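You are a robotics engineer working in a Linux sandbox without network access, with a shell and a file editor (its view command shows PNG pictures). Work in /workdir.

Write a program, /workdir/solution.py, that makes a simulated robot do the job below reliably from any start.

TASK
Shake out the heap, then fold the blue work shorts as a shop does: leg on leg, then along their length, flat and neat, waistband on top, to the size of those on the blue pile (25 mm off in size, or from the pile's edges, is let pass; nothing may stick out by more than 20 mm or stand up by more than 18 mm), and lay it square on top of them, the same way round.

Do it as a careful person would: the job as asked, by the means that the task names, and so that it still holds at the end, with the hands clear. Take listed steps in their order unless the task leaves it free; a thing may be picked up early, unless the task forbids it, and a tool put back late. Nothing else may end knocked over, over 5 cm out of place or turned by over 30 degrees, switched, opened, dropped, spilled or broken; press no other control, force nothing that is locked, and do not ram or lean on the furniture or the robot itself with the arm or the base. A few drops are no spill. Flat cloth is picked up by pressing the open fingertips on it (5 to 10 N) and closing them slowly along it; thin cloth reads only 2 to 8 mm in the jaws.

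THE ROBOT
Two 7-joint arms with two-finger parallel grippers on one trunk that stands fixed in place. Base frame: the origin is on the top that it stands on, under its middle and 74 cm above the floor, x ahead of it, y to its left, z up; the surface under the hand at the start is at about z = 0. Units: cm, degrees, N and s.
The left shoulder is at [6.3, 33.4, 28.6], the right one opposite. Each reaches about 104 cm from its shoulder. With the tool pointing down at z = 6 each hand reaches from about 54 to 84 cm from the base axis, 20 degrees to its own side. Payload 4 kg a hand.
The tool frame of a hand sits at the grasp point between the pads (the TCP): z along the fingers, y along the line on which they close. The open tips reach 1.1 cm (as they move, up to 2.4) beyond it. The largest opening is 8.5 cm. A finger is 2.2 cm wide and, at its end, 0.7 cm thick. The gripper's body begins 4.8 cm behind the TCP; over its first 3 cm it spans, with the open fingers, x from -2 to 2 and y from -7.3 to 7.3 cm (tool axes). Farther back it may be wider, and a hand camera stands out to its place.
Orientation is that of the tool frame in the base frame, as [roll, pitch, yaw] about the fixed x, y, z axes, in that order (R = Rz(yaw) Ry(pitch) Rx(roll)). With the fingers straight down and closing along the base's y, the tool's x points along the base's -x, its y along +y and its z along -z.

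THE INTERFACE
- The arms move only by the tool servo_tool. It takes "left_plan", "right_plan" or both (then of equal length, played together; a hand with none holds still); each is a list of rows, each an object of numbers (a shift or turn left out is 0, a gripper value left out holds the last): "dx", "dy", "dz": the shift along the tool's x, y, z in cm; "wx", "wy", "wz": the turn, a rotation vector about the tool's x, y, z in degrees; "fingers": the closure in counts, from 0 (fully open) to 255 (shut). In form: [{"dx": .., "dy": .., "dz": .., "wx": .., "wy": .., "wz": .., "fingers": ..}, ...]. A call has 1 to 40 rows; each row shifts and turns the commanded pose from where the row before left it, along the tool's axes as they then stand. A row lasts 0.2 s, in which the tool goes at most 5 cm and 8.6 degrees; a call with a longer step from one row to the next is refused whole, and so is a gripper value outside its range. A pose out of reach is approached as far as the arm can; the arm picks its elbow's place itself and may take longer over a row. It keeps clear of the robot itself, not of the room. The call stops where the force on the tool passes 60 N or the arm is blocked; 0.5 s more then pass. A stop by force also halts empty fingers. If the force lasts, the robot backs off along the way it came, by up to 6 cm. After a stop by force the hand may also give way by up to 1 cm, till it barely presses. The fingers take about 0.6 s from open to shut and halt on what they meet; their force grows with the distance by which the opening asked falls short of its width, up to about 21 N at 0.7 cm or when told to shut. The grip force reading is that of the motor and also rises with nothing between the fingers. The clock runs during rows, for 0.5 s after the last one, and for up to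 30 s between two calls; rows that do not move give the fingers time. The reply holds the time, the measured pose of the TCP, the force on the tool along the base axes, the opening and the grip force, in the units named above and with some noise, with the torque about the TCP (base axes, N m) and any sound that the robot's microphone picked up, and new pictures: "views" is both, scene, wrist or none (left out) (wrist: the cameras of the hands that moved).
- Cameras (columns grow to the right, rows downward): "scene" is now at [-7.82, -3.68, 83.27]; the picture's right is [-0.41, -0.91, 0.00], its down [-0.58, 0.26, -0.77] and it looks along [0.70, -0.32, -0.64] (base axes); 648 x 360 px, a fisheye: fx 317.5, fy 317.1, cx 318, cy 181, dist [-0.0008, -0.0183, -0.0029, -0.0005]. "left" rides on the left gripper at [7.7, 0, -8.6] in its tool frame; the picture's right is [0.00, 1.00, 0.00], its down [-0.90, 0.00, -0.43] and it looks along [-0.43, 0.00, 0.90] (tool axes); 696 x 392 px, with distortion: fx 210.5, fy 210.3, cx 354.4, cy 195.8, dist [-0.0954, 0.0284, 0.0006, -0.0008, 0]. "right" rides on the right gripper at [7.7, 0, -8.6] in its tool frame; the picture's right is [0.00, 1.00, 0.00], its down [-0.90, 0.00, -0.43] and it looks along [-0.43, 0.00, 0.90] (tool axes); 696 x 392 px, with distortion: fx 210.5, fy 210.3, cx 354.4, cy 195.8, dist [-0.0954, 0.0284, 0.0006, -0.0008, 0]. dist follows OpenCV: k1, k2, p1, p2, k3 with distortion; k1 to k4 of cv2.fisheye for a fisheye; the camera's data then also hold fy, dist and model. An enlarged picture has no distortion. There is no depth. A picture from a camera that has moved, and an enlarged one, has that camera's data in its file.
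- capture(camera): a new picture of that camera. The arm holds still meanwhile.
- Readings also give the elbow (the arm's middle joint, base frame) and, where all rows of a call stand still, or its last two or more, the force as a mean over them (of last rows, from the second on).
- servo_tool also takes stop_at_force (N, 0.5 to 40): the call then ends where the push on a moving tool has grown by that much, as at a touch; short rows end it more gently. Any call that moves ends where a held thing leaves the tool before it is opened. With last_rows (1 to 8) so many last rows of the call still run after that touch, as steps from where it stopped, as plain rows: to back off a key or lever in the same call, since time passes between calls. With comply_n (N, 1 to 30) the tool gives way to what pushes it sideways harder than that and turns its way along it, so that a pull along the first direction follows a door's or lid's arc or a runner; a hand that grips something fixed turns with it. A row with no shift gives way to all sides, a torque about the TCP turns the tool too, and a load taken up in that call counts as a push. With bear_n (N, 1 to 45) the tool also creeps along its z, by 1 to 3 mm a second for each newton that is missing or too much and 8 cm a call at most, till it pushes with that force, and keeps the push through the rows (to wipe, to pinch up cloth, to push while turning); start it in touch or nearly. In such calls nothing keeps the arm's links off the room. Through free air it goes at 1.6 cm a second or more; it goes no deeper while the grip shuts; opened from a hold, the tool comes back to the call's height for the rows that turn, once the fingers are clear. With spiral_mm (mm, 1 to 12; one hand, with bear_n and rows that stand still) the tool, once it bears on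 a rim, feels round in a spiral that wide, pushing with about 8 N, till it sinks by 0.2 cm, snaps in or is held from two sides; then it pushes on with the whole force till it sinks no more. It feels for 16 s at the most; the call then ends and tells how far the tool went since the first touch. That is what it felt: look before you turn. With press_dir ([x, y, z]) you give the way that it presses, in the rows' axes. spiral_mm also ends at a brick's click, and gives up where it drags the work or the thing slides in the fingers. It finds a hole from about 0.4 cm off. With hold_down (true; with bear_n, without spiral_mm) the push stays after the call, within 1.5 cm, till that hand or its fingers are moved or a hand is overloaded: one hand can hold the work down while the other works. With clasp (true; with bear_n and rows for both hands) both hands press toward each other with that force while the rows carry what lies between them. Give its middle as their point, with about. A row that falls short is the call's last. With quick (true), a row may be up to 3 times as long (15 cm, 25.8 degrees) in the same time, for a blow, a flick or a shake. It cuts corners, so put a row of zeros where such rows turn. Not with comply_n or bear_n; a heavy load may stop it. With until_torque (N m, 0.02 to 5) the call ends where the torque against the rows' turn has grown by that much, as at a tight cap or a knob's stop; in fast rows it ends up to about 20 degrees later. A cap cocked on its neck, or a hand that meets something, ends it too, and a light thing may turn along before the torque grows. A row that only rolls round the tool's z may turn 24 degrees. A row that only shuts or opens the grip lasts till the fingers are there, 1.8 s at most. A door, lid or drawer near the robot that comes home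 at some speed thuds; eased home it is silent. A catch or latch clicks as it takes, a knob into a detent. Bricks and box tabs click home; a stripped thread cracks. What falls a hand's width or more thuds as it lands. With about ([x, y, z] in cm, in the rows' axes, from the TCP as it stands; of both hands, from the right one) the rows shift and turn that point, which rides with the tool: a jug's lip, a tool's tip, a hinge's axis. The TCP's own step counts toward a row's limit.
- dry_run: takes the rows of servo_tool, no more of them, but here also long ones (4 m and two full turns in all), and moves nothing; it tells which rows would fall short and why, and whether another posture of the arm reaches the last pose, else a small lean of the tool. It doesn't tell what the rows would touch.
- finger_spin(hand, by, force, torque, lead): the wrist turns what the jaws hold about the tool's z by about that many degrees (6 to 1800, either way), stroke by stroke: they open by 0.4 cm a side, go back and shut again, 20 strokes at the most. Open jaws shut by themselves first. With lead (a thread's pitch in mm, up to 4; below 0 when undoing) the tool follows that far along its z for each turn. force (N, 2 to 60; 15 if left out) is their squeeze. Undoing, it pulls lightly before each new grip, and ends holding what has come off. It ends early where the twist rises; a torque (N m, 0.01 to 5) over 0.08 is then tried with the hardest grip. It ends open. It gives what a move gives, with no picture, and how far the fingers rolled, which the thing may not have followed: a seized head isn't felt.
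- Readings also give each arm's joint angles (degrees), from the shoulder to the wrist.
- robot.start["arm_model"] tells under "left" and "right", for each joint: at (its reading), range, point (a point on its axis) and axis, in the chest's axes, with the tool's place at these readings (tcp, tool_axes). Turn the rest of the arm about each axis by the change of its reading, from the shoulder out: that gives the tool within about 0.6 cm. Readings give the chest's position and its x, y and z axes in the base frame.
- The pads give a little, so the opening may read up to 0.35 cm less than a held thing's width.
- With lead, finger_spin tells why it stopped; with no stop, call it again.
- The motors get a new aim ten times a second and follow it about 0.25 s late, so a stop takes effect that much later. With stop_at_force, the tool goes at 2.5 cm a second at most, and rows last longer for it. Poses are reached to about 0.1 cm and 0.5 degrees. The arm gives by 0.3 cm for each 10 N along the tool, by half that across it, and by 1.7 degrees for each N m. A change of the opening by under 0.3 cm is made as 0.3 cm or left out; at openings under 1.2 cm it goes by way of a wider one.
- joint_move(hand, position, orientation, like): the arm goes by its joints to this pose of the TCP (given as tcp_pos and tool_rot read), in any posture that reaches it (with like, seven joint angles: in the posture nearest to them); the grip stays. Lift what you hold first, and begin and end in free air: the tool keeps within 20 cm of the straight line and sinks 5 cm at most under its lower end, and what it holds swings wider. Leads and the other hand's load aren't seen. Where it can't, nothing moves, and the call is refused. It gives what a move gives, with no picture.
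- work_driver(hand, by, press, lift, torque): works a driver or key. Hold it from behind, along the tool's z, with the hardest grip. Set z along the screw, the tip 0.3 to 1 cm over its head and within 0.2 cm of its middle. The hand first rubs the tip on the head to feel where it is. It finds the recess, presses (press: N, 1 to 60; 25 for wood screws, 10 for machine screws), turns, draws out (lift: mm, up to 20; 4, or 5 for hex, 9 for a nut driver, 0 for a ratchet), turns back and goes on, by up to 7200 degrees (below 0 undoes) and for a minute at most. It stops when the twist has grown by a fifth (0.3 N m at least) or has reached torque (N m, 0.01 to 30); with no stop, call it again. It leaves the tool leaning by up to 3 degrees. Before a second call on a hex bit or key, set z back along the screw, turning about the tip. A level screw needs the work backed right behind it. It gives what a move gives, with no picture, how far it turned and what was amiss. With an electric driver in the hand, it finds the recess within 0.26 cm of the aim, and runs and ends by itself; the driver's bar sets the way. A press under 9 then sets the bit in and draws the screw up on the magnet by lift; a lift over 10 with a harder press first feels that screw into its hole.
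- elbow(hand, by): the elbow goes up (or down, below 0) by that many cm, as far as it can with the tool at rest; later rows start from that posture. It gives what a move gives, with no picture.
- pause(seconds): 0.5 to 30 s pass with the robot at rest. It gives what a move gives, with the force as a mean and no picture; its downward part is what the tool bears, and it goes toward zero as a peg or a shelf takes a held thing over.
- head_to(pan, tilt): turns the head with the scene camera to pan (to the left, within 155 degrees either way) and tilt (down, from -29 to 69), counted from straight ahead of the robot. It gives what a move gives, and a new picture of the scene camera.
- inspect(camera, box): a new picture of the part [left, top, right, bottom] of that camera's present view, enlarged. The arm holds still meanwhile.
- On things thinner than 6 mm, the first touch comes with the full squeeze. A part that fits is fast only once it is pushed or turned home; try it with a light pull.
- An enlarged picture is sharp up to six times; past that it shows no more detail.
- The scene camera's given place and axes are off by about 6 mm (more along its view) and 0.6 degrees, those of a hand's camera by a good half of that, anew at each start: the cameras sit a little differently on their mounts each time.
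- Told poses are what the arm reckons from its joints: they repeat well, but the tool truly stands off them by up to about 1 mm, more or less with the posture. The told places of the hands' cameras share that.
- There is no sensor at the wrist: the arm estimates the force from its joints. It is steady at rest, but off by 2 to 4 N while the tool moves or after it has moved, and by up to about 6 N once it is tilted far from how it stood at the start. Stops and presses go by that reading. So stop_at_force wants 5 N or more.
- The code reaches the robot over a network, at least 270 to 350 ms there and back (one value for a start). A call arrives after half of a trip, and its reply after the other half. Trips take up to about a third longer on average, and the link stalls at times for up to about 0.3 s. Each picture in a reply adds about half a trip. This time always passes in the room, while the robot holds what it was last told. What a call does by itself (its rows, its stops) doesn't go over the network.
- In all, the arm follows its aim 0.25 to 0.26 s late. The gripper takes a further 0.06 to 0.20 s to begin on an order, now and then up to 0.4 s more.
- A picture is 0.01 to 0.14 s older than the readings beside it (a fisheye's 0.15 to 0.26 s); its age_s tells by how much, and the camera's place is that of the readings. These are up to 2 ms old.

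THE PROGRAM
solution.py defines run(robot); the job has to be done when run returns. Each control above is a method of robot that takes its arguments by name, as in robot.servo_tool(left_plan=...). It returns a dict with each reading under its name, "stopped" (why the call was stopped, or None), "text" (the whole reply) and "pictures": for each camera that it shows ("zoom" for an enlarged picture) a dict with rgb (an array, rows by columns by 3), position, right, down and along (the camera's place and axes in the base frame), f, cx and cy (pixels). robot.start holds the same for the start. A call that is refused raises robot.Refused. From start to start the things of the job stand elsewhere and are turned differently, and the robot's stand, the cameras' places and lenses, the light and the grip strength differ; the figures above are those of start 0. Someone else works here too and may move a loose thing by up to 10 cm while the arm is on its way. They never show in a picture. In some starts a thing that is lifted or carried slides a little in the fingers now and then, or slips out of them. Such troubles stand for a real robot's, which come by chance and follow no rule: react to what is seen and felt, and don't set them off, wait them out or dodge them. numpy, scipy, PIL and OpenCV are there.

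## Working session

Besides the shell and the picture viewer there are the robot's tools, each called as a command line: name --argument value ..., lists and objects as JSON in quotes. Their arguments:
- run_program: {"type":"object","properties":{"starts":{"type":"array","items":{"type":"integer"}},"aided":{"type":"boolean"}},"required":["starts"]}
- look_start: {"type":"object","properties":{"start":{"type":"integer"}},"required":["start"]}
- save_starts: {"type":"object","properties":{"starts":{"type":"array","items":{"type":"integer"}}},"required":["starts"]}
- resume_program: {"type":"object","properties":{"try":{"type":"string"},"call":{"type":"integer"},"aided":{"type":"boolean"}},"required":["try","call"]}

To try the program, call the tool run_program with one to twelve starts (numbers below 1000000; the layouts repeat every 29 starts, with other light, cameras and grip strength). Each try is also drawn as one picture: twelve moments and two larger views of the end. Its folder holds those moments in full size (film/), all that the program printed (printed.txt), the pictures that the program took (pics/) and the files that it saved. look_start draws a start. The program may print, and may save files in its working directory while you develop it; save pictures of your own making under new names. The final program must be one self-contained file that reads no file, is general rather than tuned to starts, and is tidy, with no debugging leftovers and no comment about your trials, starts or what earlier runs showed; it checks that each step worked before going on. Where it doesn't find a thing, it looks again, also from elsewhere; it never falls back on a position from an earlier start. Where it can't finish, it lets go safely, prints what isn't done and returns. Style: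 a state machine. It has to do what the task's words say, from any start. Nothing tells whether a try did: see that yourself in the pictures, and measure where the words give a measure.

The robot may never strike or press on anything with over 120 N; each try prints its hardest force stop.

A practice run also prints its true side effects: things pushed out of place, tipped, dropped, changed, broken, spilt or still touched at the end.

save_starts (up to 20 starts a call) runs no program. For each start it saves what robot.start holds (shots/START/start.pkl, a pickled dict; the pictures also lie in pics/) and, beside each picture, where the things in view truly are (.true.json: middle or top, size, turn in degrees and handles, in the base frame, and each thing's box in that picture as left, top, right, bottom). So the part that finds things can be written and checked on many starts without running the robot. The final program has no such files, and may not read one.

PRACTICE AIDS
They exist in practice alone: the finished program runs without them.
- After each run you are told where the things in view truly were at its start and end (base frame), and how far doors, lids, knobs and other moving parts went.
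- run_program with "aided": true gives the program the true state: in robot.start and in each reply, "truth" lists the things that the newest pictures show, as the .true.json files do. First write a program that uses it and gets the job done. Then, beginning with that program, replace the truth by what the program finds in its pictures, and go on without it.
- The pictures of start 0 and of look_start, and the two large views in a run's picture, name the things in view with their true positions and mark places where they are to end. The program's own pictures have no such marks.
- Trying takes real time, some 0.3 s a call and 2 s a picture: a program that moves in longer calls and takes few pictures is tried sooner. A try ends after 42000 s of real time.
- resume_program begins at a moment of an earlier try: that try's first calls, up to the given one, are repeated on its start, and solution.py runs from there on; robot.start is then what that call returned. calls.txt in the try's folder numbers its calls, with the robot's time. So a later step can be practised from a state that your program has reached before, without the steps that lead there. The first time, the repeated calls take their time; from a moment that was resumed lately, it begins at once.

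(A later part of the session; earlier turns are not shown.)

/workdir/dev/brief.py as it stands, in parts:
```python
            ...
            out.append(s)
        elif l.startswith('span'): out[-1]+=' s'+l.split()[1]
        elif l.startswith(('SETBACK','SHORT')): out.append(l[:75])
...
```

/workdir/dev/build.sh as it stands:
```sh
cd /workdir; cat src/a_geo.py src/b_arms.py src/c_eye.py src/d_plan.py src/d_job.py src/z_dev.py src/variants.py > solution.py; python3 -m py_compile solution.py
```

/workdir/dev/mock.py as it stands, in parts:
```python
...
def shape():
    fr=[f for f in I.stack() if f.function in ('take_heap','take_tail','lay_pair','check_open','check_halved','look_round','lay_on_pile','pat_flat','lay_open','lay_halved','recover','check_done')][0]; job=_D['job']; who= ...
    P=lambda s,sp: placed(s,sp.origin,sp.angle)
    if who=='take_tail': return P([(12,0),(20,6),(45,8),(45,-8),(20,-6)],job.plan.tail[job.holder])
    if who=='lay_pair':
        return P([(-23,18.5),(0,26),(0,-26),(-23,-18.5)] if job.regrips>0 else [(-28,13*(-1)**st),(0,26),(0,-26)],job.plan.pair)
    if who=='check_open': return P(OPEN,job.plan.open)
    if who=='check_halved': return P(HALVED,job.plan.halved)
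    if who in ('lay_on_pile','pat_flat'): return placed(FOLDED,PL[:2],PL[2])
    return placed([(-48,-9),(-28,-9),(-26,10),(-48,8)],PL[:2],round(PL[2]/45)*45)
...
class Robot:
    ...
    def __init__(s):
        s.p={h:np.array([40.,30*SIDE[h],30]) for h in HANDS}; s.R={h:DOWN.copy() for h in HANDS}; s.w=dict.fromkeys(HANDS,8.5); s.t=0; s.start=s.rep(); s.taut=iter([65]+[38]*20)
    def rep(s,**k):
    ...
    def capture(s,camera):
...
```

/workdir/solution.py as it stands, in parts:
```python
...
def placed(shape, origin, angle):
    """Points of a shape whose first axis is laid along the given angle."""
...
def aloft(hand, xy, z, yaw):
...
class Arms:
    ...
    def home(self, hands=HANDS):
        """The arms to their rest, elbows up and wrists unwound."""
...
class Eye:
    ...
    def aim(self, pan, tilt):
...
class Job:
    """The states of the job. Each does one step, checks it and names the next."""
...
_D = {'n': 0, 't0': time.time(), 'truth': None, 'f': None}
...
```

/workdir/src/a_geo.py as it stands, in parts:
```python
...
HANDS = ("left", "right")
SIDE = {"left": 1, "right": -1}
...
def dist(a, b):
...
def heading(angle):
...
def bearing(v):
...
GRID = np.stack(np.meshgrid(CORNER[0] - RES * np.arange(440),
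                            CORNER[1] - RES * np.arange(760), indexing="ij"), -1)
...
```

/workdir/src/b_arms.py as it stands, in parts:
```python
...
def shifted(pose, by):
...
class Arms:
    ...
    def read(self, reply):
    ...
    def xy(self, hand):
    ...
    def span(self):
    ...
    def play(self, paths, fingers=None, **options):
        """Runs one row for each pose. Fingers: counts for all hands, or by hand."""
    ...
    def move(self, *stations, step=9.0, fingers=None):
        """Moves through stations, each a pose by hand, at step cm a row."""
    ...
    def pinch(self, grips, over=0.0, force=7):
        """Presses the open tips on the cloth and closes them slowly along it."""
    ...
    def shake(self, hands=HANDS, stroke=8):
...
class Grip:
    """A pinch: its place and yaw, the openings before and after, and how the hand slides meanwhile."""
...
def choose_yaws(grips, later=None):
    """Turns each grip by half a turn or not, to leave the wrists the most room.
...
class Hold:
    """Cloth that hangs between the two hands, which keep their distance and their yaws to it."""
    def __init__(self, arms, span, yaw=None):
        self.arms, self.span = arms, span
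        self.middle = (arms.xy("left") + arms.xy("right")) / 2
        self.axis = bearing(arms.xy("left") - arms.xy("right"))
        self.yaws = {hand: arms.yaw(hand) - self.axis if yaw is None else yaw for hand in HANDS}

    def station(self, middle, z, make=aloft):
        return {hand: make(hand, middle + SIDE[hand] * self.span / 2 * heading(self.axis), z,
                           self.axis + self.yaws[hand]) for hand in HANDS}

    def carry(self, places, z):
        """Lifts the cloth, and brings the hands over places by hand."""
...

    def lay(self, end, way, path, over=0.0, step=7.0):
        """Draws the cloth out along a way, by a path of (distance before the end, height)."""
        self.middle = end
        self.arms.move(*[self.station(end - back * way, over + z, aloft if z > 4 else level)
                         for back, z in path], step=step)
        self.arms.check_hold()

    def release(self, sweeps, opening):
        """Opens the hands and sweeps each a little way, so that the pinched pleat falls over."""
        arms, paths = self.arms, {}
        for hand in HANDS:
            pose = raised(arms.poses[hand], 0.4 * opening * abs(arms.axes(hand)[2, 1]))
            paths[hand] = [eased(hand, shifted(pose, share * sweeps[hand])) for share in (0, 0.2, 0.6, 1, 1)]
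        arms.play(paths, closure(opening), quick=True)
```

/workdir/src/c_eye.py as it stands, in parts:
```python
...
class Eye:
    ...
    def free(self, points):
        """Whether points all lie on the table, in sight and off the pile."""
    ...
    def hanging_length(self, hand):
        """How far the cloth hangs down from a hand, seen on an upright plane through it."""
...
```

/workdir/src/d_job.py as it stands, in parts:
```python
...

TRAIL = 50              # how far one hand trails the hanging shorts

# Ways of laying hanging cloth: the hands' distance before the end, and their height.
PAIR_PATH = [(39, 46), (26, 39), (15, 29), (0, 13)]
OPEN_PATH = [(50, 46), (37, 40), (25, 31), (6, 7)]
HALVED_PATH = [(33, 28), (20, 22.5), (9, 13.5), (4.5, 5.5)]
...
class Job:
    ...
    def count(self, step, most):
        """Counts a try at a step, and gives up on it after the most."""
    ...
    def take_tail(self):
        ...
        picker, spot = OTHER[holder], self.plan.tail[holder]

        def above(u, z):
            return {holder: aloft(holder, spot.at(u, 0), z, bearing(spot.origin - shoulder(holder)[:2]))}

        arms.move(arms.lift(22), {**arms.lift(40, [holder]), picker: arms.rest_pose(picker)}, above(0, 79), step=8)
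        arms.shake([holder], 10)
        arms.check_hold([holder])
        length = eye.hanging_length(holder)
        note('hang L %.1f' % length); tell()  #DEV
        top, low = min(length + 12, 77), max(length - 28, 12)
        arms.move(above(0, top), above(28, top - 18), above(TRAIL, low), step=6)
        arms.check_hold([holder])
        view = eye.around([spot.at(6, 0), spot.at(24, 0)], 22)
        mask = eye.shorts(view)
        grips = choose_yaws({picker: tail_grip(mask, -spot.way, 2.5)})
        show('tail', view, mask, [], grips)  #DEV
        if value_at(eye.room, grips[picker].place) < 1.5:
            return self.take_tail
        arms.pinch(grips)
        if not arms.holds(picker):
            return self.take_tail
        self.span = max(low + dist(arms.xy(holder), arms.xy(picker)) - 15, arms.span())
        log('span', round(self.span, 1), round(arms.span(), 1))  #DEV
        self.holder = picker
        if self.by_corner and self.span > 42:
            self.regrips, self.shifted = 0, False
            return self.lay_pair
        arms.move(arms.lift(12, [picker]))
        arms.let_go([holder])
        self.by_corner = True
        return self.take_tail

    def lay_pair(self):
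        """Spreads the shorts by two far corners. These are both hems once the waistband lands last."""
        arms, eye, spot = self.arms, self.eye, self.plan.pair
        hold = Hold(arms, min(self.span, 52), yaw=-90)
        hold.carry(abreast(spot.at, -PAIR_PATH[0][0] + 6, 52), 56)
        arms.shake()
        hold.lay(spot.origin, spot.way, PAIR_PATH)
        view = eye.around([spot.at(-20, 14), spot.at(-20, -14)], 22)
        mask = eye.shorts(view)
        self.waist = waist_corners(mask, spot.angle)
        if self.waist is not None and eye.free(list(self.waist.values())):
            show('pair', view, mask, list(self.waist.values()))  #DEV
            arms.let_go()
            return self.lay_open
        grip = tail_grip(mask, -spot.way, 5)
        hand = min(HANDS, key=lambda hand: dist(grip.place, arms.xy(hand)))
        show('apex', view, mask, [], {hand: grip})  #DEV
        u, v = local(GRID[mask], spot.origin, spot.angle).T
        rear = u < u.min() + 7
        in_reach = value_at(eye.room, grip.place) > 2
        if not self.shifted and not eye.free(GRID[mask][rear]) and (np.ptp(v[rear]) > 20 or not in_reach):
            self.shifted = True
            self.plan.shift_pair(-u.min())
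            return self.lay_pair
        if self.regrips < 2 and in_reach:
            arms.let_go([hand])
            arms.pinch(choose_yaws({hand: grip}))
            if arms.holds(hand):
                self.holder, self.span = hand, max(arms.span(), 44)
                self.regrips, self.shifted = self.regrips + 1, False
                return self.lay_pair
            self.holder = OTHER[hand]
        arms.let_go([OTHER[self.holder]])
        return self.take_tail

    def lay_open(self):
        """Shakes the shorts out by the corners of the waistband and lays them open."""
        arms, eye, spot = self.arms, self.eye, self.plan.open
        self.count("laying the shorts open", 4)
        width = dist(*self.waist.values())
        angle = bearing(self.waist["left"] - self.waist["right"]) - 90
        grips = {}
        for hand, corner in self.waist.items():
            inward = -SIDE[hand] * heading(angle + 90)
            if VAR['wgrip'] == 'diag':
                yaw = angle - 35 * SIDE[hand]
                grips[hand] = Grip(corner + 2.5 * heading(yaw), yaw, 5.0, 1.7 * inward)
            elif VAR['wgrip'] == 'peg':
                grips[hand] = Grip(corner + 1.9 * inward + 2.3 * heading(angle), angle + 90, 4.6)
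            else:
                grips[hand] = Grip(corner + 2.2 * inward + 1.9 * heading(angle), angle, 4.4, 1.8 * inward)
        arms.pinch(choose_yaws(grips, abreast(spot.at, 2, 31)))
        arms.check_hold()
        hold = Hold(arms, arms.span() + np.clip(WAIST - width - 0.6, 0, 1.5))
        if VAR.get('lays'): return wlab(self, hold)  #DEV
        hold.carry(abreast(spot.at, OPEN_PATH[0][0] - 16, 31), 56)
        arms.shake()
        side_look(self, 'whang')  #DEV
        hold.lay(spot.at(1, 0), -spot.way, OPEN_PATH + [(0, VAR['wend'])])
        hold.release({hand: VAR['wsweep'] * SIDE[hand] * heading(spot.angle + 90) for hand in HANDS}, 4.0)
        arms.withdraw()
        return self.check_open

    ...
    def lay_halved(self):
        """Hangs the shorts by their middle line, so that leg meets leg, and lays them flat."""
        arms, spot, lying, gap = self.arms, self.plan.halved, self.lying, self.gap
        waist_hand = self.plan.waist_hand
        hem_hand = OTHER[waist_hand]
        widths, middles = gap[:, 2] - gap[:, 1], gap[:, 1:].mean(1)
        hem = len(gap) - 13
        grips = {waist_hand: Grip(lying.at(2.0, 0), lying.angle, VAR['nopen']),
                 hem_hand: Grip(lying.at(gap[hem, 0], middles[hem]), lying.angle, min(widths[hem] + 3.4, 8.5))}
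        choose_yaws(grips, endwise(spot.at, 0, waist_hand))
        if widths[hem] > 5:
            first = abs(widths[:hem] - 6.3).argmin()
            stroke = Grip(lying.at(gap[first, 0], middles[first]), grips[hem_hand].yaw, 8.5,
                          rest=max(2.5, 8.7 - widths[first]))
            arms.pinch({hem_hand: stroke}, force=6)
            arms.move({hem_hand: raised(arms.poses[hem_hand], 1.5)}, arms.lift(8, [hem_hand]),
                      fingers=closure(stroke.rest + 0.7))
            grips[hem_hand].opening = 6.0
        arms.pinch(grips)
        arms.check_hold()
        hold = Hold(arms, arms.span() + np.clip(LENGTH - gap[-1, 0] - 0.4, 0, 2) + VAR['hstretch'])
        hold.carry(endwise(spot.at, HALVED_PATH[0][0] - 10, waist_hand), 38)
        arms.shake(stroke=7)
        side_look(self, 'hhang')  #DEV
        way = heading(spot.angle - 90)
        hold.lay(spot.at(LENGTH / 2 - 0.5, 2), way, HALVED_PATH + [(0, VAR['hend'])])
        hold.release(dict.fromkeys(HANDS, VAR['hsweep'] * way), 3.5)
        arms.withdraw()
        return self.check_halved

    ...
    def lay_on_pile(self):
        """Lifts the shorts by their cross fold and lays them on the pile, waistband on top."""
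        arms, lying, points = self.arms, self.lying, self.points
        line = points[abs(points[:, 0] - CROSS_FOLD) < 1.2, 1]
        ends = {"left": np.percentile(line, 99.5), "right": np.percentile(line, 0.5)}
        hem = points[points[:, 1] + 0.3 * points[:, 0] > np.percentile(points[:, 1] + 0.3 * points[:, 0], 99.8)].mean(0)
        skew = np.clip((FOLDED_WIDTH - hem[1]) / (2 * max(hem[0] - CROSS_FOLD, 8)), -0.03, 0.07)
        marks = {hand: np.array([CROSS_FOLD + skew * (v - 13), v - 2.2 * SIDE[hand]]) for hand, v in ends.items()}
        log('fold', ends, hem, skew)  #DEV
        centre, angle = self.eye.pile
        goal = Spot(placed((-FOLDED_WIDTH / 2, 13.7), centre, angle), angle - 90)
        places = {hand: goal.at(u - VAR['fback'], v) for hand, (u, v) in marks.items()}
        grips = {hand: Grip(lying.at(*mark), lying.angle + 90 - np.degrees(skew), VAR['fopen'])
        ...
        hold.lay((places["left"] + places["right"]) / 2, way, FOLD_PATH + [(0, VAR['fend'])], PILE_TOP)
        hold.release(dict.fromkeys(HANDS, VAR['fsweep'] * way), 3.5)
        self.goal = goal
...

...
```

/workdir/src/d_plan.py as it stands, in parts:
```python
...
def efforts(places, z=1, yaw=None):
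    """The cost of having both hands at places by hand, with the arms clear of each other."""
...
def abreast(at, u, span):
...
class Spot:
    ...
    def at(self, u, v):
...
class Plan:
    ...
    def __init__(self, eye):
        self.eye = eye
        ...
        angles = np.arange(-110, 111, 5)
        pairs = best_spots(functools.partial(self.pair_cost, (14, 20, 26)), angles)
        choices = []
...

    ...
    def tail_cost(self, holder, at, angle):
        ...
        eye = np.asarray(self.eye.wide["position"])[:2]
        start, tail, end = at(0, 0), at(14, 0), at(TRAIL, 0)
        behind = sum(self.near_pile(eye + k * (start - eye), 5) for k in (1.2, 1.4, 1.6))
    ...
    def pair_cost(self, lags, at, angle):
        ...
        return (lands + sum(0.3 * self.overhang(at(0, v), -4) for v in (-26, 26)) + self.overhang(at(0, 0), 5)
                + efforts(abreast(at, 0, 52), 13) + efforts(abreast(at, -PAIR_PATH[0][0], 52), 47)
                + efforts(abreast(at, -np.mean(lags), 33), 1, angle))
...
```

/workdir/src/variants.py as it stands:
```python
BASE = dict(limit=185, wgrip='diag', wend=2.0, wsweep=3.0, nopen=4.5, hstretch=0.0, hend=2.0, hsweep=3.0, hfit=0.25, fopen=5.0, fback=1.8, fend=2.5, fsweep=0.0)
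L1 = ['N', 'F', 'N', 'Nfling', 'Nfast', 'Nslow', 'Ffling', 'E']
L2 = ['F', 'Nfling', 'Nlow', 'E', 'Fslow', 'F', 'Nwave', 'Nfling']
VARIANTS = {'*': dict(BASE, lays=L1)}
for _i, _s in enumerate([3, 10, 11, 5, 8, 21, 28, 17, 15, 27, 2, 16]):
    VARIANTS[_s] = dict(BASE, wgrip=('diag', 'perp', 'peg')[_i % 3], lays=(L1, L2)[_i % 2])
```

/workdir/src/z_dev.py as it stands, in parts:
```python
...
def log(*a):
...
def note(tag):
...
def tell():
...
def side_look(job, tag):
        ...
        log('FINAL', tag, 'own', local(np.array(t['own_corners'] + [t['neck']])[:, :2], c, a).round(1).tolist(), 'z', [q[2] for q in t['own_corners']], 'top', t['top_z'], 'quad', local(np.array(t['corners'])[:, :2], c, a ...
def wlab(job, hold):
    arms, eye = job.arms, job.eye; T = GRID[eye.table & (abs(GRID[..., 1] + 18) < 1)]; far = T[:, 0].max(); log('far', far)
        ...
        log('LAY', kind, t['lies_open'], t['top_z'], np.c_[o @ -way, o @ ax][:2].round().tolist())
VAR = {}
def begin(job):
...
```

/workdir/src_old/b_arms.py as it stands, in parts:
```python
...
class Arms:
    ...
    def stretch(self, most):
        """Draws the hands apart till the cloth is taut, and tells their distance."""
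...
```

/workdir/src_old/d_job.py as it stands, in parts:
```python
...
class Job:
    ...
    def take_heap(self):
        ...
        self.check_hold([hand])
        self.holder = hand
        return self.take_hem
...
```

```bash
cd /workdir; python3 - <<'E'
import re
def sub(f,a,b,n=1):
    s=open(f).read(); assert s.count(a)>=1,(f,a); open(f,'w').write(s.replace(a,b) if n==0 else s.replace(a,b,n))
J='src/d_job.py'; B='src/b_arms.py'; P='src/d_plan.py'; Z='src/z_dev.py'
sub(J,'''TRAIL = 50              # how far one hand trails the hanging shorts
''','''# Trailing the shorts from one hand: its way along, and the height of their lowest corner if it hung free.
TRAIL_PATH = [(0, 3), (14, -1), (30, -8), (45, -17), (55, -27)]
''')
sub(J,"PAIR_PATH = [(39, 46), (26, 39), (15, 29), (0, 13)]","PAIR_PATH = [(42, 34), (30, 29), (19, 24), (8, 16), (0, 10)]")
sub(J,"OPEN_PATH = [(50, 46), (37, 40), (25, 31), (6, 7)]","OPEN_PATH = [(48, 46), (34, 40), (23, 30), (6, 7)]")
sub(J,'''        length = eye.hanging_length(holder)
        note('hang L %.1f' % length); tell()  #DEV
        top, low = min(length + 12, 77), max(length - 28, 12)
        arms.move(above(0, top), above(28, top - 18), above(TRAIL, low), step=6)
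''','''        length = (eye.hanging_length(holder) + (66 if self.by_corner else 59)) / 2
        note('hang L %.1f' % length); tell()  #DEV
        arms.move(*[above(u, length + z) for u, z in TRAIL_PATH], step=6)
''')
sub(J,'''        self.span = max(low + dist(arms.xy(holder), arms.xy(picker)) - 15, arms.span())
        log('span', round(self.span, 1), round(arms.span(), 1))  #DEV
        self.holder = picker
        if self.by_corner and self.span > 42:
''','''        self.holder = picker
        if self.by_corner:
''')
sub(J,'''        hold = Hold(arms, min(self.span, 52), yaw=-90)
        hold.carry(abreast(spot.at, -PAIR_PATH[0][0] + 6, 52), 56)
        arms.shake()
''','''        hold = Hold(arms, np.clip(arms.span(), 28, 48), yaw=-90)
        hold.carry(abreast(spot.at, -PAIR_PATH[0][0], 52), 52)
        hold.stretch(58, VAR['slack'])
        arms.shake()
''')
sub(J,'''        if not self.shifted and not eye.free(GRID[mask][rear]) and (np.ptp(v[rear]) > 20 or not in_reach):''',
 '''        if not self.shifted and not eye.free(GRID[mask][rear]) and u.min() < -15 and (np.ptp(v[rear]) > 20 or not in_reach):''')
sub(J,"self.regrips < 2","self.regrips < 4")
sub(J,"self.holder, self.span = hand, max(arms.span(), 44)","self.holder = hand")
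s=open(J).read()
a=s.index("            if VAR['wgrip'] == 'diag':"); b=s.index("        arms.pinch(choose_yaws(grips, abreast(spot.at, 2, 31)))")
s=s[:a]+"            grips[hand] = Grip(corner + 1.9 * inward + 2.3 * heading(angle), angle + 90, 4.6)\n"+s[b:]
open(J,'w').write(s)
sub(J,"        if VAR.get('lays'): return wlab(self, hold)  #DEV\n","")
sub(J,'''        hold.carry(abreast(spot.at, OPEN_PATH[0][0] - 16, 31), 56)
        arms.shake()
        side_look(self, 'whang')  #DEV
''','''        hold.carry(abreast(spot.at, OPEN_PATH[0][0] - 1, 31), 53)
        arms.shake(stroke=7)
        side_look(self, 'whang')  #DEV
''')
sub(J,"hold.release({hand: VAR['wsweep'] * SIDE[hand] * heading(spot.angle + 90) for hand in HANDS}, 4.0)","hold.release(-VAR['wsweep'] * spot.way, 4.0)")
sub(J,"hold.release(dict.fromkeys(HANDS, VAR['hsweep'] * way), 3.5)","hold.release(VAR['hsweep'] * way, 3.5)")
sub(J,"hold.release(dict.fromkeys(HANDS, VAR['fsweep'] * way), 3.5)","hold.release(VAR['fsweep'] * way, 3.5)")
sub(J,"        way = heading(spot.angle - 90)\n        hold.lay(","        way = heading(spot.angle - 90)\n        hold.shares[waist_hand] = VAR['htilt']\n        hold.lay(")
sub(B,"def release(self, sweeps, opening):","def release(self, sweep, opening):")
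sub(B,"share * sweeps[hand]","share * sweep")
sub(B,'''        return {hand: make(hand, middle + SIDE[hand] * self.span / 2 * heading(self.axis), z,
                           self.axis + self.yaws[hand]) for hand in HANDS}
''','''        heights = {hand: min(z, 5 + share * (z - 5)) for hand, share in self.shares.items()}
        half = np.sqrt(self.span ** 2 - (heights["left"] - heights["right"]) ** 2) / 2
        return {hand: make(hand, middle + SIDE[hand] * half * heading(self.axis), heights[hand],
                           self.axis + self.yaws[hand]) for hand in HANDS}
''')
sub(B,'''        self.axis = bearing(arms.xy("left") - arms.xy("right"))
''','''        self.axis = bearing(arms.xy("left") - arms.xy("right"))
        self.shares = dict.fromkeys(HANDS, 1.0)
''')
sub(B,'''    def lay(self, end, way, path''','''    def stretch(self, most, slack):
        """Draws the hands apart till the cloth is taut, then gives it some slack."""
        arms = self.arms
        shifts = np.arange(1, (most - self.span) / 2 + 0.5)[:, None] * heading(self.axis)
        arms.play({hand: [shifted(arms.poses[hand], SIDE[hand] * shift) for shift in shifts] for hand in HANDS},
                  stop_at_force=6)
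        self.span = arms.span() - slack
        log('span', round(arms.span(), 1))  #DEV
        arms.move(self.station(self.middle, arms.poses["left"][2]))

    def lay(self, end, way, path''')
sub(P,"at(TRAIL, 0)","at(TRAIL_PATH[-1][0], 0)")
sub(P,"(14, 20, 26)","(22, 26, 30)")
sub(P,"efforts(abreast(at, 0, 52), 13) + efforts(abreast(at, -PAIR_PATH[0][0], 52), 47)","efforts(abreast(at, 0, 55), 10) + efforts(abreast(at, -PAIR_PATH[0][0], 55), 47)")
s=open(Z).read(); a=s.index('def wlab'); b=s.index('VAR = {}'); open(Z,'w').write(s[:a]+s[b:])
open('src/variants.py','w').write('''BASE = dict(limit=200, slack=2.5, wend=1.5, wsweep=3.0, nopen=4.5, hstretch=0.7, htilt=1.0, hend=1.3, hsweep=4.5, hfit=0.25, fopen=6.0, fback=2.6, fend=1.8, fsweep=0.0)
VARIANTS = {'*': BASE}
for _i, _s in enumerate([1, 2, 4, 5, 13, 14, 16, 18, 23, 24, 0, 19]):
    VARIANTS[_s] = dict(BASE, wsweep=(3.0, 0.0)[_i % 2], htilt=(1.0, 0.7)[_i // 2 % 2], hstretch=(0.7, 1.4, 0.7)[_i % 3], fsweep=(0, 0, 2.5)[_i % 3])
''')
s=open('dev/brief.py').read().replace("elif l.startswith('span'): out[-1]+=' s'+l.split()[1]","elif l.startswith('span'): out.append('s'+l.split()[1])"); open('dev/brief.py','w').write(s)
s=open('dev/mock.py').read().replace("s.taut=iter([65]+[38]*20)","s.taut=iter([56]*20)").replace("[(-23,18.5),(0,26),(0,-26),(-23,-18.5)]","[(-26,18.5),(0,26),(0,-26),(-26,-18.5)]"); open('dev/mock.py','w').write(s)
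E
sh dev/build.sh; for s in 1 2 4 13 14 24 0 19 9 22 25 12; do python3 dev/mock.py $s & done; wait
```

```text
13 plan left ([29.0, -26.0], 40.0, 2.6) ([35.0, -2.0], -50.0, 4.3) ([65.0, 2.0], 50.0, 4.8) ([23.0, -3.0], -10.0, 5.1) ([17.0, -14.0], -25.0, 0.8)
  MOCK strain 2.9 gap 12.0 roll 129 ['stretch', 'lay_pair', 'run'] [ 16. -11.  54.] [ 60. -49.  54.]
  MOCK strain 2.9 gap 12.0 roll 129 ['stretch', 'lay_pair', 'run'] [ 16. -11.  54.] [ 60. -49.  54.]
  MOCK strain 0.5 gap 3.0 roll 157 ['move', 'lay', 'lay_open'] [27. 13.  4.] [ 21. -19.   4.]
  MOCK strain 0.0 gap 0.9 roll 162 ['release', 'lay_open', 'run'] [24. 13.  4.] [ 18. -18.   4.]
  MOCK strain 0.0 gap 0.9 roll 162 ['move', 'withdraw', 'lay_open'] [40. 56. 28.] [ 40. -56.  28.]

12 plan left ([28.0, -14.0], 80.0, 3.0) ([29.0, 22.0], -80.0, 2.1) ([65.0, -14.0], 10.0, 0.9) ([34.0, 8.0], -75.0, 5.3) ([17.0, -9.0], -70.0, 7.1)
  MOCK strain 0.0 gap 16.5 roll 146 ['move', 'reach', 'pinch'] [39. -1.  3.] [ 45. -34.   3.]
  MOCK strain 0.0 gap 16.5 roll 146 ['pinch', 'lay_open', 'run'] [39. -1.  3.] [ 45. -34.   3.]
  MOCK strain 0.0 gap 16.1 roll 146 ['move', 'carry', 'lay_open'] [ 60. -32.  54.] [ 29. -42.  55.]
  MOCK strain 0.1 gap -10.7 roll 81 ['move', 'reach', 'pinch'] [ 48. -27.   4.] [ 29. -32.   4.]
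  MOCK strain 0.0 gap -10.7 roll 80 ['pinch', 'lay_on_pile', 'run'] [ 48. -27.   4.] [ 29. -32.   4.]
  MOCK strain 0.4 gap -10.7 roll 80 ['move', 'carry', 'lay_on_pile'] [55. 19. 39.] [37.  5. 39.]

1 plan left ([29.0, -26.0], 40.0, 2.6) ([68.0, 2.0], -130.0, 6.0) ([65.0, 2.0], 50.0, 4.2) ([24.0, 9.0], -30.0, 3.1) ([16.0, -14.0], -25.0, 1.0)
  MOCK strain 2.9 gap 12.0 roll 129 ['stretch', 'lay_pair', 'run'] [ 16. -11.  54.] [ 60. -49.  54.]
  MOCK strain 2.9 gap 12.0 roll 129 ['stretch', 'lay_pair', 'run'] [ 16. -11.  54.] [ 60. -49.  54.]
  MOCK strain 0.1 gap 16.3 roll 178 ['move', 'lay', 'lay_open'] [34. 23.  4.] [17. -6.  4.]
  MOCK strain 0.0 gap 18.3 roll 173 ['release', 'lay_open', 'run'] [31. 25.  4.] [15. -4.  4.]
  MOCK strain 0.0 gap 18.5 roll 167 ['move', 'withdraw', 'lay_open'] [40. 56. 28.] [ 40. -56.  28.]

2 plan left ([29.0, -18.0], 80.0, 1.7) ([36.0, -3.0], -40.0, 2.0) ([65.0, -8.0], 15.0, 1.2) ([26.0, 9.0], -35.0, 2.8) ([20.0, -12.0], -35.0, 0.5)
  MOCK strain 0.0 gap 16.3 roll 147 ['move', 'reach', 'pinch'] [38.  2.  3.] [ 47. -29.   3.]
  MOCK strain 0.0 gap 16.3 roll 147 ['pinch', 'lay_open', 'run'] [38.  2.  3.] [ 47. -29.   3.]
  MOCK strain 0.0 gap 16.3 roll 147 ['move', 'carry', 'lay_open'] [72. -4. 55.] [ 54. -31.  55.]

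9 plan right ([30.0, -8.0], 90.0, 1.7) ([34.0, 2.0], -70.0, 1.2) ([71.0, -16.0], 20.0, 0.0) ([34.0, -22.0], 60.0, 1.4) ([40.0, -28.0], 45.0, 3.2)
  MOCK strain 0.0 gap 4.9 roll 167 ['move', 'carry', 'lay_on_pile'] [64.  2. 39.] [ 48. -12.  39.]
  MOCK strain 0.0 gap 4.9 roll 167 ['shake', 'lay_on_pile', 'run'] [64.  2. 39.] [ 48. -12.  39.]
  MOCK strain 0.0 gap 5.0 roll 167 ['move', 'lay', 'lay_on_pile'] [ 85. -24.   7.] [ 70. -39.   7.]

25 plan right ([29.0, -12.0], 70.0, 1.2) ([35.0, 27.0], -90.0, 3.1) ([71.0, 16.0], -25.0, 0.5) ([28.0, -3.0], 45.0, 4.7) ([44.0, -12.0], 45.0, 0.1)
  MOCK strain 0.0 gap 16.3 roll 165 ['move', 'reach', 'pinch'] [57. 41.  3.] [43. 12.  3.]
  MOCK strain 0.0 gap 16.3 roll 165 ['pinch', 'lay_open', 'run'] [57. 41.  3.] [43. 12.  3.]
  MOCK strain 0.0 gap 15.4 roll 165 ['move', 'carry', 'lay_open'] [48. 42. 55.] [71. 17. 54.]
  MOCK strain 1.6 gap 4.8 roll 115 ['move', 'carry', 'lay_on_pile'] [ 7. 39. 39.] [25. 25. 39.]
  MOCK strain 1.6 gap 4.8 roll 115 ['shake', 'lay_on_pile', 'run'] [ 7. 39. 39.] [25. 25. 39.]

0 plan right ([29.0, -18.0], 80.0, 1.9) ([30.0, 4.0], -70.0, 1.2) ([71.0, -22.0], 20.0, 0.0) ([32.0, -21.0], 65.0, 2.1) ([26.0, -16.0], 20.0, 5.3)
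  MOCK strain 1.4 gap 16.3 roll 90 ['stretch', 'lay_pair', 'run'] [21. -9. 54.] [ 41. -64.  54.]

4 plan left ([29.0, -22.0], 30.0, 2.8) ([41.0, -6.0], -40.0, 2.1) ([66.0, 0.0], 50.0, 1.6) ([30.0, -6.0], -10.0, 3.9) ([23.0, -15.0], -30.0, 0.4)
  MOCK strain 4.7 gap 11.1 roll 127 ['stretch', 'lay_pair', 'run'] [ 17. -13.  54.] [ 61. -51.  54.]
  MOCK strain 0.0 gap 1.8 roll 89 ['move', 'reach', 'pinch'] [ 41. -11.   3.] [ 87. -18.  12.]
  MOCK strain 4.7 gap 11.1 roll 127 ['stretch', 'lay_pair', 'run'] [ 17. -13.  54.] [ 61. -51.  54.]
  MOCK strain 0.3 gap 10.9 roll 140 ['move', 'lay', 'lay_open'] [34. 10.  4.] [ 29. -22.   4.]
  MOCK strain 0.0 gap 9.9 roll 144 ['release', 'lay_open', 'run'] [31. 11.  4.] [ 26. -21.   4.]
  MOCK strain 0.0 gap 9.9 roll 144 ['move', 'withdraw', 'lay_open'] [40. 56. 28.] [ 40. -56.  28.]

14 plan left ([29.0, -18.0], 80.0, 1.9) ([40.0, -3.0], -40.0, 1.9) ([68.0, 0.0], 45.0, 1.2) ([26.0, -2.0], -5.0, 3.0) ([20.0, -14.0], -25.0, 0.4)
  MOCK strain 3.1 gap 14.9 roll 120 ['stretch', 'lay_pair', 'run'] [18. -9. 54.] [ 58. -50.  54.]
  MOCK strain 3.1 gap 14.9 roll 120 ['stretch', 'lay_pair', 'run'] [18. -9. 54.] [ 58. -50.  54.]
  MOCK strain 0.4 gap 6.9 roll 145 ['move', 'lay', 'lay_open'] [28. 15.  4.] [ 26. -17.   4.]
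  MOCK strain 0.0 gap 6.9 roll 145 ['release', 'lay_open', 'run'] [28. 15.  4.] [ 26. -17.   4.]
  MOCK strain 0.0 gap 6.9 roll 145 ['move', 'withdraw', 'lay_open'] [40. 56. 28.] [ 40. -56.  28.]

22 plan right ([29.0, -26.0], 70.0, 1.9) ([32.0, 3.0], -70.0, 1.2) ([71.0, -15.0], 20.0, 0.0) ([32.0, -21.0], 65.0, 1.8) ([29.0, -20.0], 25.0, 3.5)
  MOCK strain 0.0 gap 5.1 roll 153 ['move', 'carry', 'lay_on_pile'] [55.  6. 39.] [ 43. -12.  39.]
  MOCK strain 0.0 gap 5.8 roll 153 ['shake', 'lay_on_pile', 'run'] [55.  6. 39.] [ 43. -12.  39.]
  MOCK strain 0.0 gap 5.7 roll 153 ['move', 'lay', 'lay_on_pile'] [ 83. -13.   8.] [ 72. -32.   7.]

24 plan left ([29.0, -26.0], 80.0, 2.1) ([36.0, -3.0], -40.0, 2.0) ([68.0, -3.0], 35.0, 1.8) ([28.0, 9.0], -25.0, 2.8) ([20.0, -14.0], -25.0, 0.5)
  MOCK strain 0.0 gap 16.5 roll 175 ['move', 'lay', 'lay_open'] [35. 24.  4.] [21. -6.  4.]
  MOCK strain 0.0 gap 17.3 roll 175 ['release', 'lay_open', 'run'] [35. 24.  4.] [21. -6.  4.]
  MOCK strain 0.0 gap 17.3 roll 175 ['move', 'withdraw', 'lay_open'] [40. 56. 28.] [ 40. -56.  28.]

19 plan right ([29.0, -12.0], 70.0, 1.2) ([32.0, 32.0], -90.0, 3.6) ([70.0, 21.0], -25.0, 1.6) ([29.0, 3.0], 50.0, 9.1) ([42.0, -9.0], 45.0, 0.1)
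  MOCK strain 1.2 gap 13.7 roll 99 ['stretch', 'lay_pair', 'run'] [43. 64. 54.] [19. 13. 54.]
  MOCK strain 1.5 gap 13.4 roll 99 ['stretch', 'lay_pair', 'run'] [43. 64. 54.] [19. 12. 54.]
  MOCK strain 0.0 gap 15.8 roll 169 ['move', 'reach', 'pinch'] [55. 46.  3.] [41. 16.  3.]
  MOCK strain 0.0 gap 16.1 roll 169 ['pinch', 'lay_open', 'run'] [55. 46.  3.] [41. 16.  3.]
  MOCK strain 0.0 gap 13.6 roll 169 ['move', 'carry', 'lay_open'] [46. 49. 55.] [70. 27. 54.]
  MOCK strain 0.0 gap -5.1 roll 146 ['move', 'carry', 'lay_on_pile'] [ 4. 51. 39.] [18. 33. 39.]
  MOCK strain 0.0 gap -5.1 roll 146 ['shake', 'lay_on_pile', 'run'] [ 4. 51. 39.] [18. 33. 39.]
  MOCK strain 0.0 gap -4.3 roll 146 ['move', 'lay', 'lay_on_pile'] [30. 74.  7.] [44. 55.  7.]
  MOCK strain 0.0 gap 1.0 roll 32 ['move', 'pat_flat', 'run'] [21. 65. 12.] [35. 50. 12.]
  MOCK strain 0.0 gap 1.0 roll 32 ['move', 'pat_flat', 'run'] [21. 52. 12.] [36. 35. 16.]
  MOCK strain 0.0 gap 1.8 roll 32 ['move', 'pat_flat', 'run'] [14. 59. 16.] [29. 42. 13.]
  MOCK strain 0.0 gap 1.7 roll 34 ['move', 'withdraw', 'pat_flat'] [40. 56. 28.] [ 40. -56.  28.]
```

```bash
cd /workdir; cat > exp/x15.py <<'E'
def run(robot):
    job = Job(robot); VAR.update(BASE); _D['job'] = job; arms = job.arms
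    arms.home(); job.eye.aim(0, 52)
    for mid, ang, z in (((45, -12), 45, 14), ((70, -15), -15, 52), ((27, 0), -15, 14), ((27, 8), -35, 14), ((34, -22), 60, 14)):
        for span in (38, 33, 30, 27, 24):
            st = {h: aloft(h, placed((0, SIDE[h] * span / 2), mid, ang), z, ang - 90 * SIDE[h]) for h in HANDS}
            try: arms.move(st, st, fingers=255)
            except Setback as e: log('SB', e)
            log(mid, ang, span, [round(float(dist(st[h][:3], arms.poses[h][:3])), 1) for h in HANDS]); note('  ')
            if span == 30: cv2.imwrite('v_%d_%d.jpg' % (mid[0], ang), robot.capture(camera='scene')['pictures']['scene']['rgb'][..., ::-1])
        arms.move({h: aloft(h, placed((0, SIDE[h] * 19), mid, ang), 20, ang - 90 * SIDE[h]) for h in HANDS})
E
cat exp/x15.py >> solution.py
```

```text
(no output)
```

run_program --starts '[2]' --aided true

```text
start 2: the program ran to its end; ended at 71 s after 38 calls; force stops 0; side effects: none; picture: runs/036_start2/film.png
truly, at the start (base frame, cm): blue work shorts middle [60.0, -19.2, 3.2], its own corners (two of the hem, then the upper outer ends) [[54.3, -16.6, 0.1], [58.9, -26.7, 0.1], [57.1, -28.9, 2.6], [50.1, -17.3, 0.5]], the middle of its top edge [61.2, -27.7, 4.5], 19% lying open; folded blue work shorts middle [57.2, 22.9, 2.4], turned 102.0 degrees; folded blue work shorts middle [58.9, 22.6, 0.8], turned 100.0 degrees
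truly, at the end (base frame, cm): blue work shorts middle [60.0, -19.2, 3.2], its own corners (two of the hem, then the upper outer ends) [[54.3, -16.6, 0.1], [58.9, -26.7, 0.1], [57.1, -28.9, 2.6], [50.1, -17.3, 0.5]], the middle of its top edge [61.2, -27.7, 4.5], 19% lying open
```

```bash
cd /workdir; cut -c1-230 runs/036_start2/log.txt | grep -v "^SHORT" | paste - - | cut -c1-260; grep SHORT runs/036_start2/log.txt | cut -c1-60; python3 dev/mont.py 3 330 runs/036_start2/v_*
```

```text
(45, -12) 45 38 [0.2, 0.1]	   t 21.1 cpu 20 | l [31.7,1.4,14.1,-45.0,-0.1,-0.0] F[-1,0,-1] w0.0 J[29,26,-30,106,16,52,-21] | r [58.5,-25.5,13.9,134.8,0.3,-0.3] F[-1,1,0] w0.0 J[-11,42,-35,81,26,65,107]
(45, -12) 45 33 [0.1, 0.0]	   t 23.1 cpu 23 | l [33.3,-0.4,14.0,-44.9,0.4,0.1] F[0,0,-1] w0.0 J[31,29,-29,101,17,54,-22] | r [56.6,-23.7,14.0,134.8,-0.2,0.2] F[0,0,-1] w0.0 J[-10,40,-36,84,25,64,105]
(45, -12) 45 30 [0.1, 0.1]	   t 24.4 cpu 25 | l [34.4,-1.3,14.0,-44.9,-0.2,0.1] F[0,1,-2] w0.0 J[30,31,-30,98,18,56,-22] | r [55.6,-22.6,14.0,135.3,-0.1,-0.3] F[-1,-2,-2] w0.0 J[-9,40,-36,85,25,64,104]
(45, -12) 45 27 [0.1, 0.1]	   t 26.1 cpu 28 | l [35.5,-2.5,14.0,-44.9,-0.2,0.1] F[-1,1,0] w0.0 J[30,33,-30,95,18,58,-22] | r [54.5,-21.5,14.0,134.8,0.4,0.2] F[0,-2,0] w0.0 J[-8,38,-36,88,24,62,101]
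(45, -12) 45 24 [0.1, 0.0]	   t 27.4 cpu 29 | l [36.5,-3.4,13.9,-44.9,0.3,0.0] F[1,-2,0] w0.0 J[31,34,-29,93,19,58,-22] | r [53.5,-20.5,14.0,135.3,-0.2,0.2] F[0,0,-1] w0.0 J[-8,38,-36,89,24,62,100]
(70, -15) -15 38 [0.1, 0.0]	   t 32.8 cpu 36 | l [74.9,3.2,52.1,-105.2,40.3,-17.2] F[-1,-1,1] w0.0 J[12,37,-39,33,33,72,72] | r [65.0,-33.4,52.0,75.1,25.1,-0.3] F[0,0,-1] w0.0 J[-10,26,-25,36,15,95,70]
(70, -15) -15 33 [0.0, 0.1]	   t 34.1 cpu 38 | l [74.3,1.0,52.0,-105.0,40.9,-19.1] F[-3,-1,0] w0.0 J[12,36,-39,36,32,69,69] | r [65.7,-30.9,52.0,74.9,25.0,0.7] F[-1,-1,-1] w0.0 J[-7,28,-25,33,16,96,67]
(70, -15) -15 30 [0.1, 0.1]	   t 35.5 cpu 40 | l [73.9,-0.5,52.0,-104.7,40.5,-19.6] F[-2,0,0] w0.0 J[15,37,-39,34,33,70,68] | r [66.1,-29.5,52.0,75.2,25.6,1.6] F[0,0,-3] w0.0 J[-6,28,-25,33,16,95,66]
(70, -15) -15 27 [0.1, 0.1]	   t 37.2 cpu 43 | l [73.6,-1.9,52.0,-105.3,39.7,-21.0] F[-1,-2,-1] w0.0 J[16,38,-39,32,32,70,68] | r [66.6,-28.1,52.1,74.9,27.3,2.4] F[0,0,0] w0.0 J[-6,27,-25,36,16,92,64]
(70, -15) -15 24 [0.1, 0.1]	   t 38.5 cpu 44 | l [73.0,-3.4,52.0,-105.0,40.2,-21.9] F[-3,-2,0] w0.0 J[16,37,-42,34,35,69,65] | r [66.9,-26.5,51.9,74.9,26.7,2.8] F[0,-2,-1] w0.0 J[-3,28,-25,34,16,93,63]
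(27, 0) -15 38 [0.1, 0.2]	   t 43.5 cpu 51 | l [31.9,18.4,14.0,-104.7,-0.5,0.5] F[0,-1,0] w0.0 J[-11,18,-50,123,19,47,54] | r [22.0,-18.5,14.1,75.0,-6.0,-5.2] F[-1,-1,-1] w0.0 J[9,10,-36,130,6,51,25]
(27, 0) -15 33 [0.1, 0.1]	   t 45.5 cpu 54 | l [31.2,16.0,14.0,-105.2,0.0,-0.0] F[0,0,1] w0.0 J[-7,18,-50,123,19,47,50] | r [22.7,-15.9,14.0,74.9,-2.9,-3.0] F[-1,0,-1] w0.0 J[12,10,-37,130,8,47,20]
(27, 0) -15 30 [0.1, 0.1]	   t 46.8 cpu 55 | l [30.9,14.5,14.0,-105.2,0.0,0.1] F[0,0,-2] w0.0 J[-3,19,-50,122,20,48,47] | r [23.1,-14.5,13.9,75.4,-1.6,-1.2] F[-1,-1,0] w0.0 J[13,10,-38,129,8,45,20]
(27, 0) -15 27 [0.1, 0.1]	   t 48.5 cpu 58 | l [30.5,13.1,13.9,-104.7,-0.1,0.1] F[-1,-1,0] w0.0 J[0,20,-49,121,20,48,44] | r [23.5,-13.1,14.0,74.9,-0.1,-0.3] F[0,-1,-1] w0.0 J[15,10,-38,129,9,44,16]
(27, 0) -15 24 [0.1, 0.1]	   t 49.7 cpu 60 | l [30.1,11.5,14.1,-105.1,0.0,0.1] F[-1,0,0] w0.0 J[3,21,-49,120,21,48,41] | r [23.9,-11.6,14.1,74.9,-0.0,0.3] F[0,0,-2] w0.0 J[17,12,-38,127,10,44,14]
(27, 8) -35 38 [0.2, 0.2]	   t 53.4 cpu 64 | l [37.9,23.7,13.9,-124.8,-0.2,0.0] F[-2,0,-1] w0.0 J[-23,23,-50,118,23,49,84] | r [15.9,-7.6,13.9,55.1,-0.3,-0.2] F[-1,0,0] w0.0 J[39,11,-34,128,8,44,-23]
(27, 8) -35 33 [0.1, 0.1]	   t 54.6 cpu 66 | l [36.5,21.5,14.1,-124.7,-0.2,0.1] F[0,-1,-1] w0.0 J[-19,22,-51,119,22,49,80] | r [17.6,-5.5,14.0,55.1,-0.3,-0.2] F[-1,0,0] w0.0 J[39,14,-32,124,10,45,-23]
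(27, 8) -35 30 [0.0, 0.0]	   t 55.9 cpu 68 | l [35.6,20.3,14.0,-125.3,0.4,0.1] F[0,0,0] w0.0 J[-17,21,-51,120,22,48,78] | r [18.4,-4.3,14.0,55.1,0.2,-0.3] F[0,0,0] w0.0 J[40,15,-32,122,12,46,-24]
(27, 8) -35 27 [0.1, 0.0]	   t 57.6 cpu 71 | l [34.8,19.1,14.0,-125.2,-0.2,0.0] F[-1,1,1] w0.0 J[-15,21,-51,120,22,48,76] | r [19.2,-3.0,14.0,55.1,0.2,0.3] F[-2,-1,-2] w0.0 J[40,17,-31,120,12,46,-24]
(27, 8) -35 24 [0.1, 0.1]	   t 58.8 cpu 72 | l [33.9,17.8,14.0,-124.7,-0.1,-0.4] F[0,-1,1] w0.0 J[-13,21,-51,121,21,48,74] | r [20.2,-1.9,13.9,54.8,-0.1,-0.1] F[0,-1,-1] w0.0 J[41,19,-31,117,13,47,-24]
(34, -22) 60 38 [0.3, 0.2]	   t 63.8 cpu 79 | l [17.3,-12.5,13.9,-30.4,-0.0,0.4] F[-1,0,1] w0.0 J[93,31,27,95,-16,58,-31] | r [50.6,-31.4,13.8,150.0,-0.5,-0.1] F[0,-2,-1] w0.0 J[-39,51,-75,97,51,74,103]
(34, -22) 60 33 [0.0, 0.0]	   t 65.0 cpu 81 | l [19.7,-13.7,14.0,-30.0,-0.0,-0.1] F[-2,-2,1] w0.0 J[90,33,26,92,-16,59,-29] | r [48.3,-30.2,14.0,150.0,0.0,-0.1] F[0,-1,0] w0.0 J[-39,49,-76,102,50,72,99]
(34, -22) 60 30 [0.1, 0.1]	   t 66.2 cpu 83 | l [21.1,-14.5,14.0,-30.0,-0.0,-0.1] F[-2,0,0] w0.0 J[88,34,26,89,-17,60,-28] | r [47.0,-29.5,14.0,150.0,0.1,-0.2] F[-1,0,-2] w0.0 J[-39,48,-76,104,50,71,98]
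(34, -22) 60 27 [0.1, 0.1]	   t 68.0 cpu 86 | l [22.3,-15.2,13.9,-30.0,0.1,0.3] F[0,0,0] w0.0 J[87,36,26,86,-17,62,-27] | r [45.7,-28.8,13.9,150.0,0.1,0.3] F[0,0,-1] w0.0 J[-40,47,-77,106,49,69,96]
(34, -22) 60 24 [0.1, 0.1]	   t 69.2 cpu 87 | l [23.6,-16.0,14.1,-30.0,-0.0,-0.2] F[0,0,-1] w0.0 J[85,37,25,84,-17,62,-26] | r [44.4,-27.9,14.0,150.0,0.0,-0.1] F[-1,-1,-2] w0.0 J[-39,46,-78,108,49,69,94]
```

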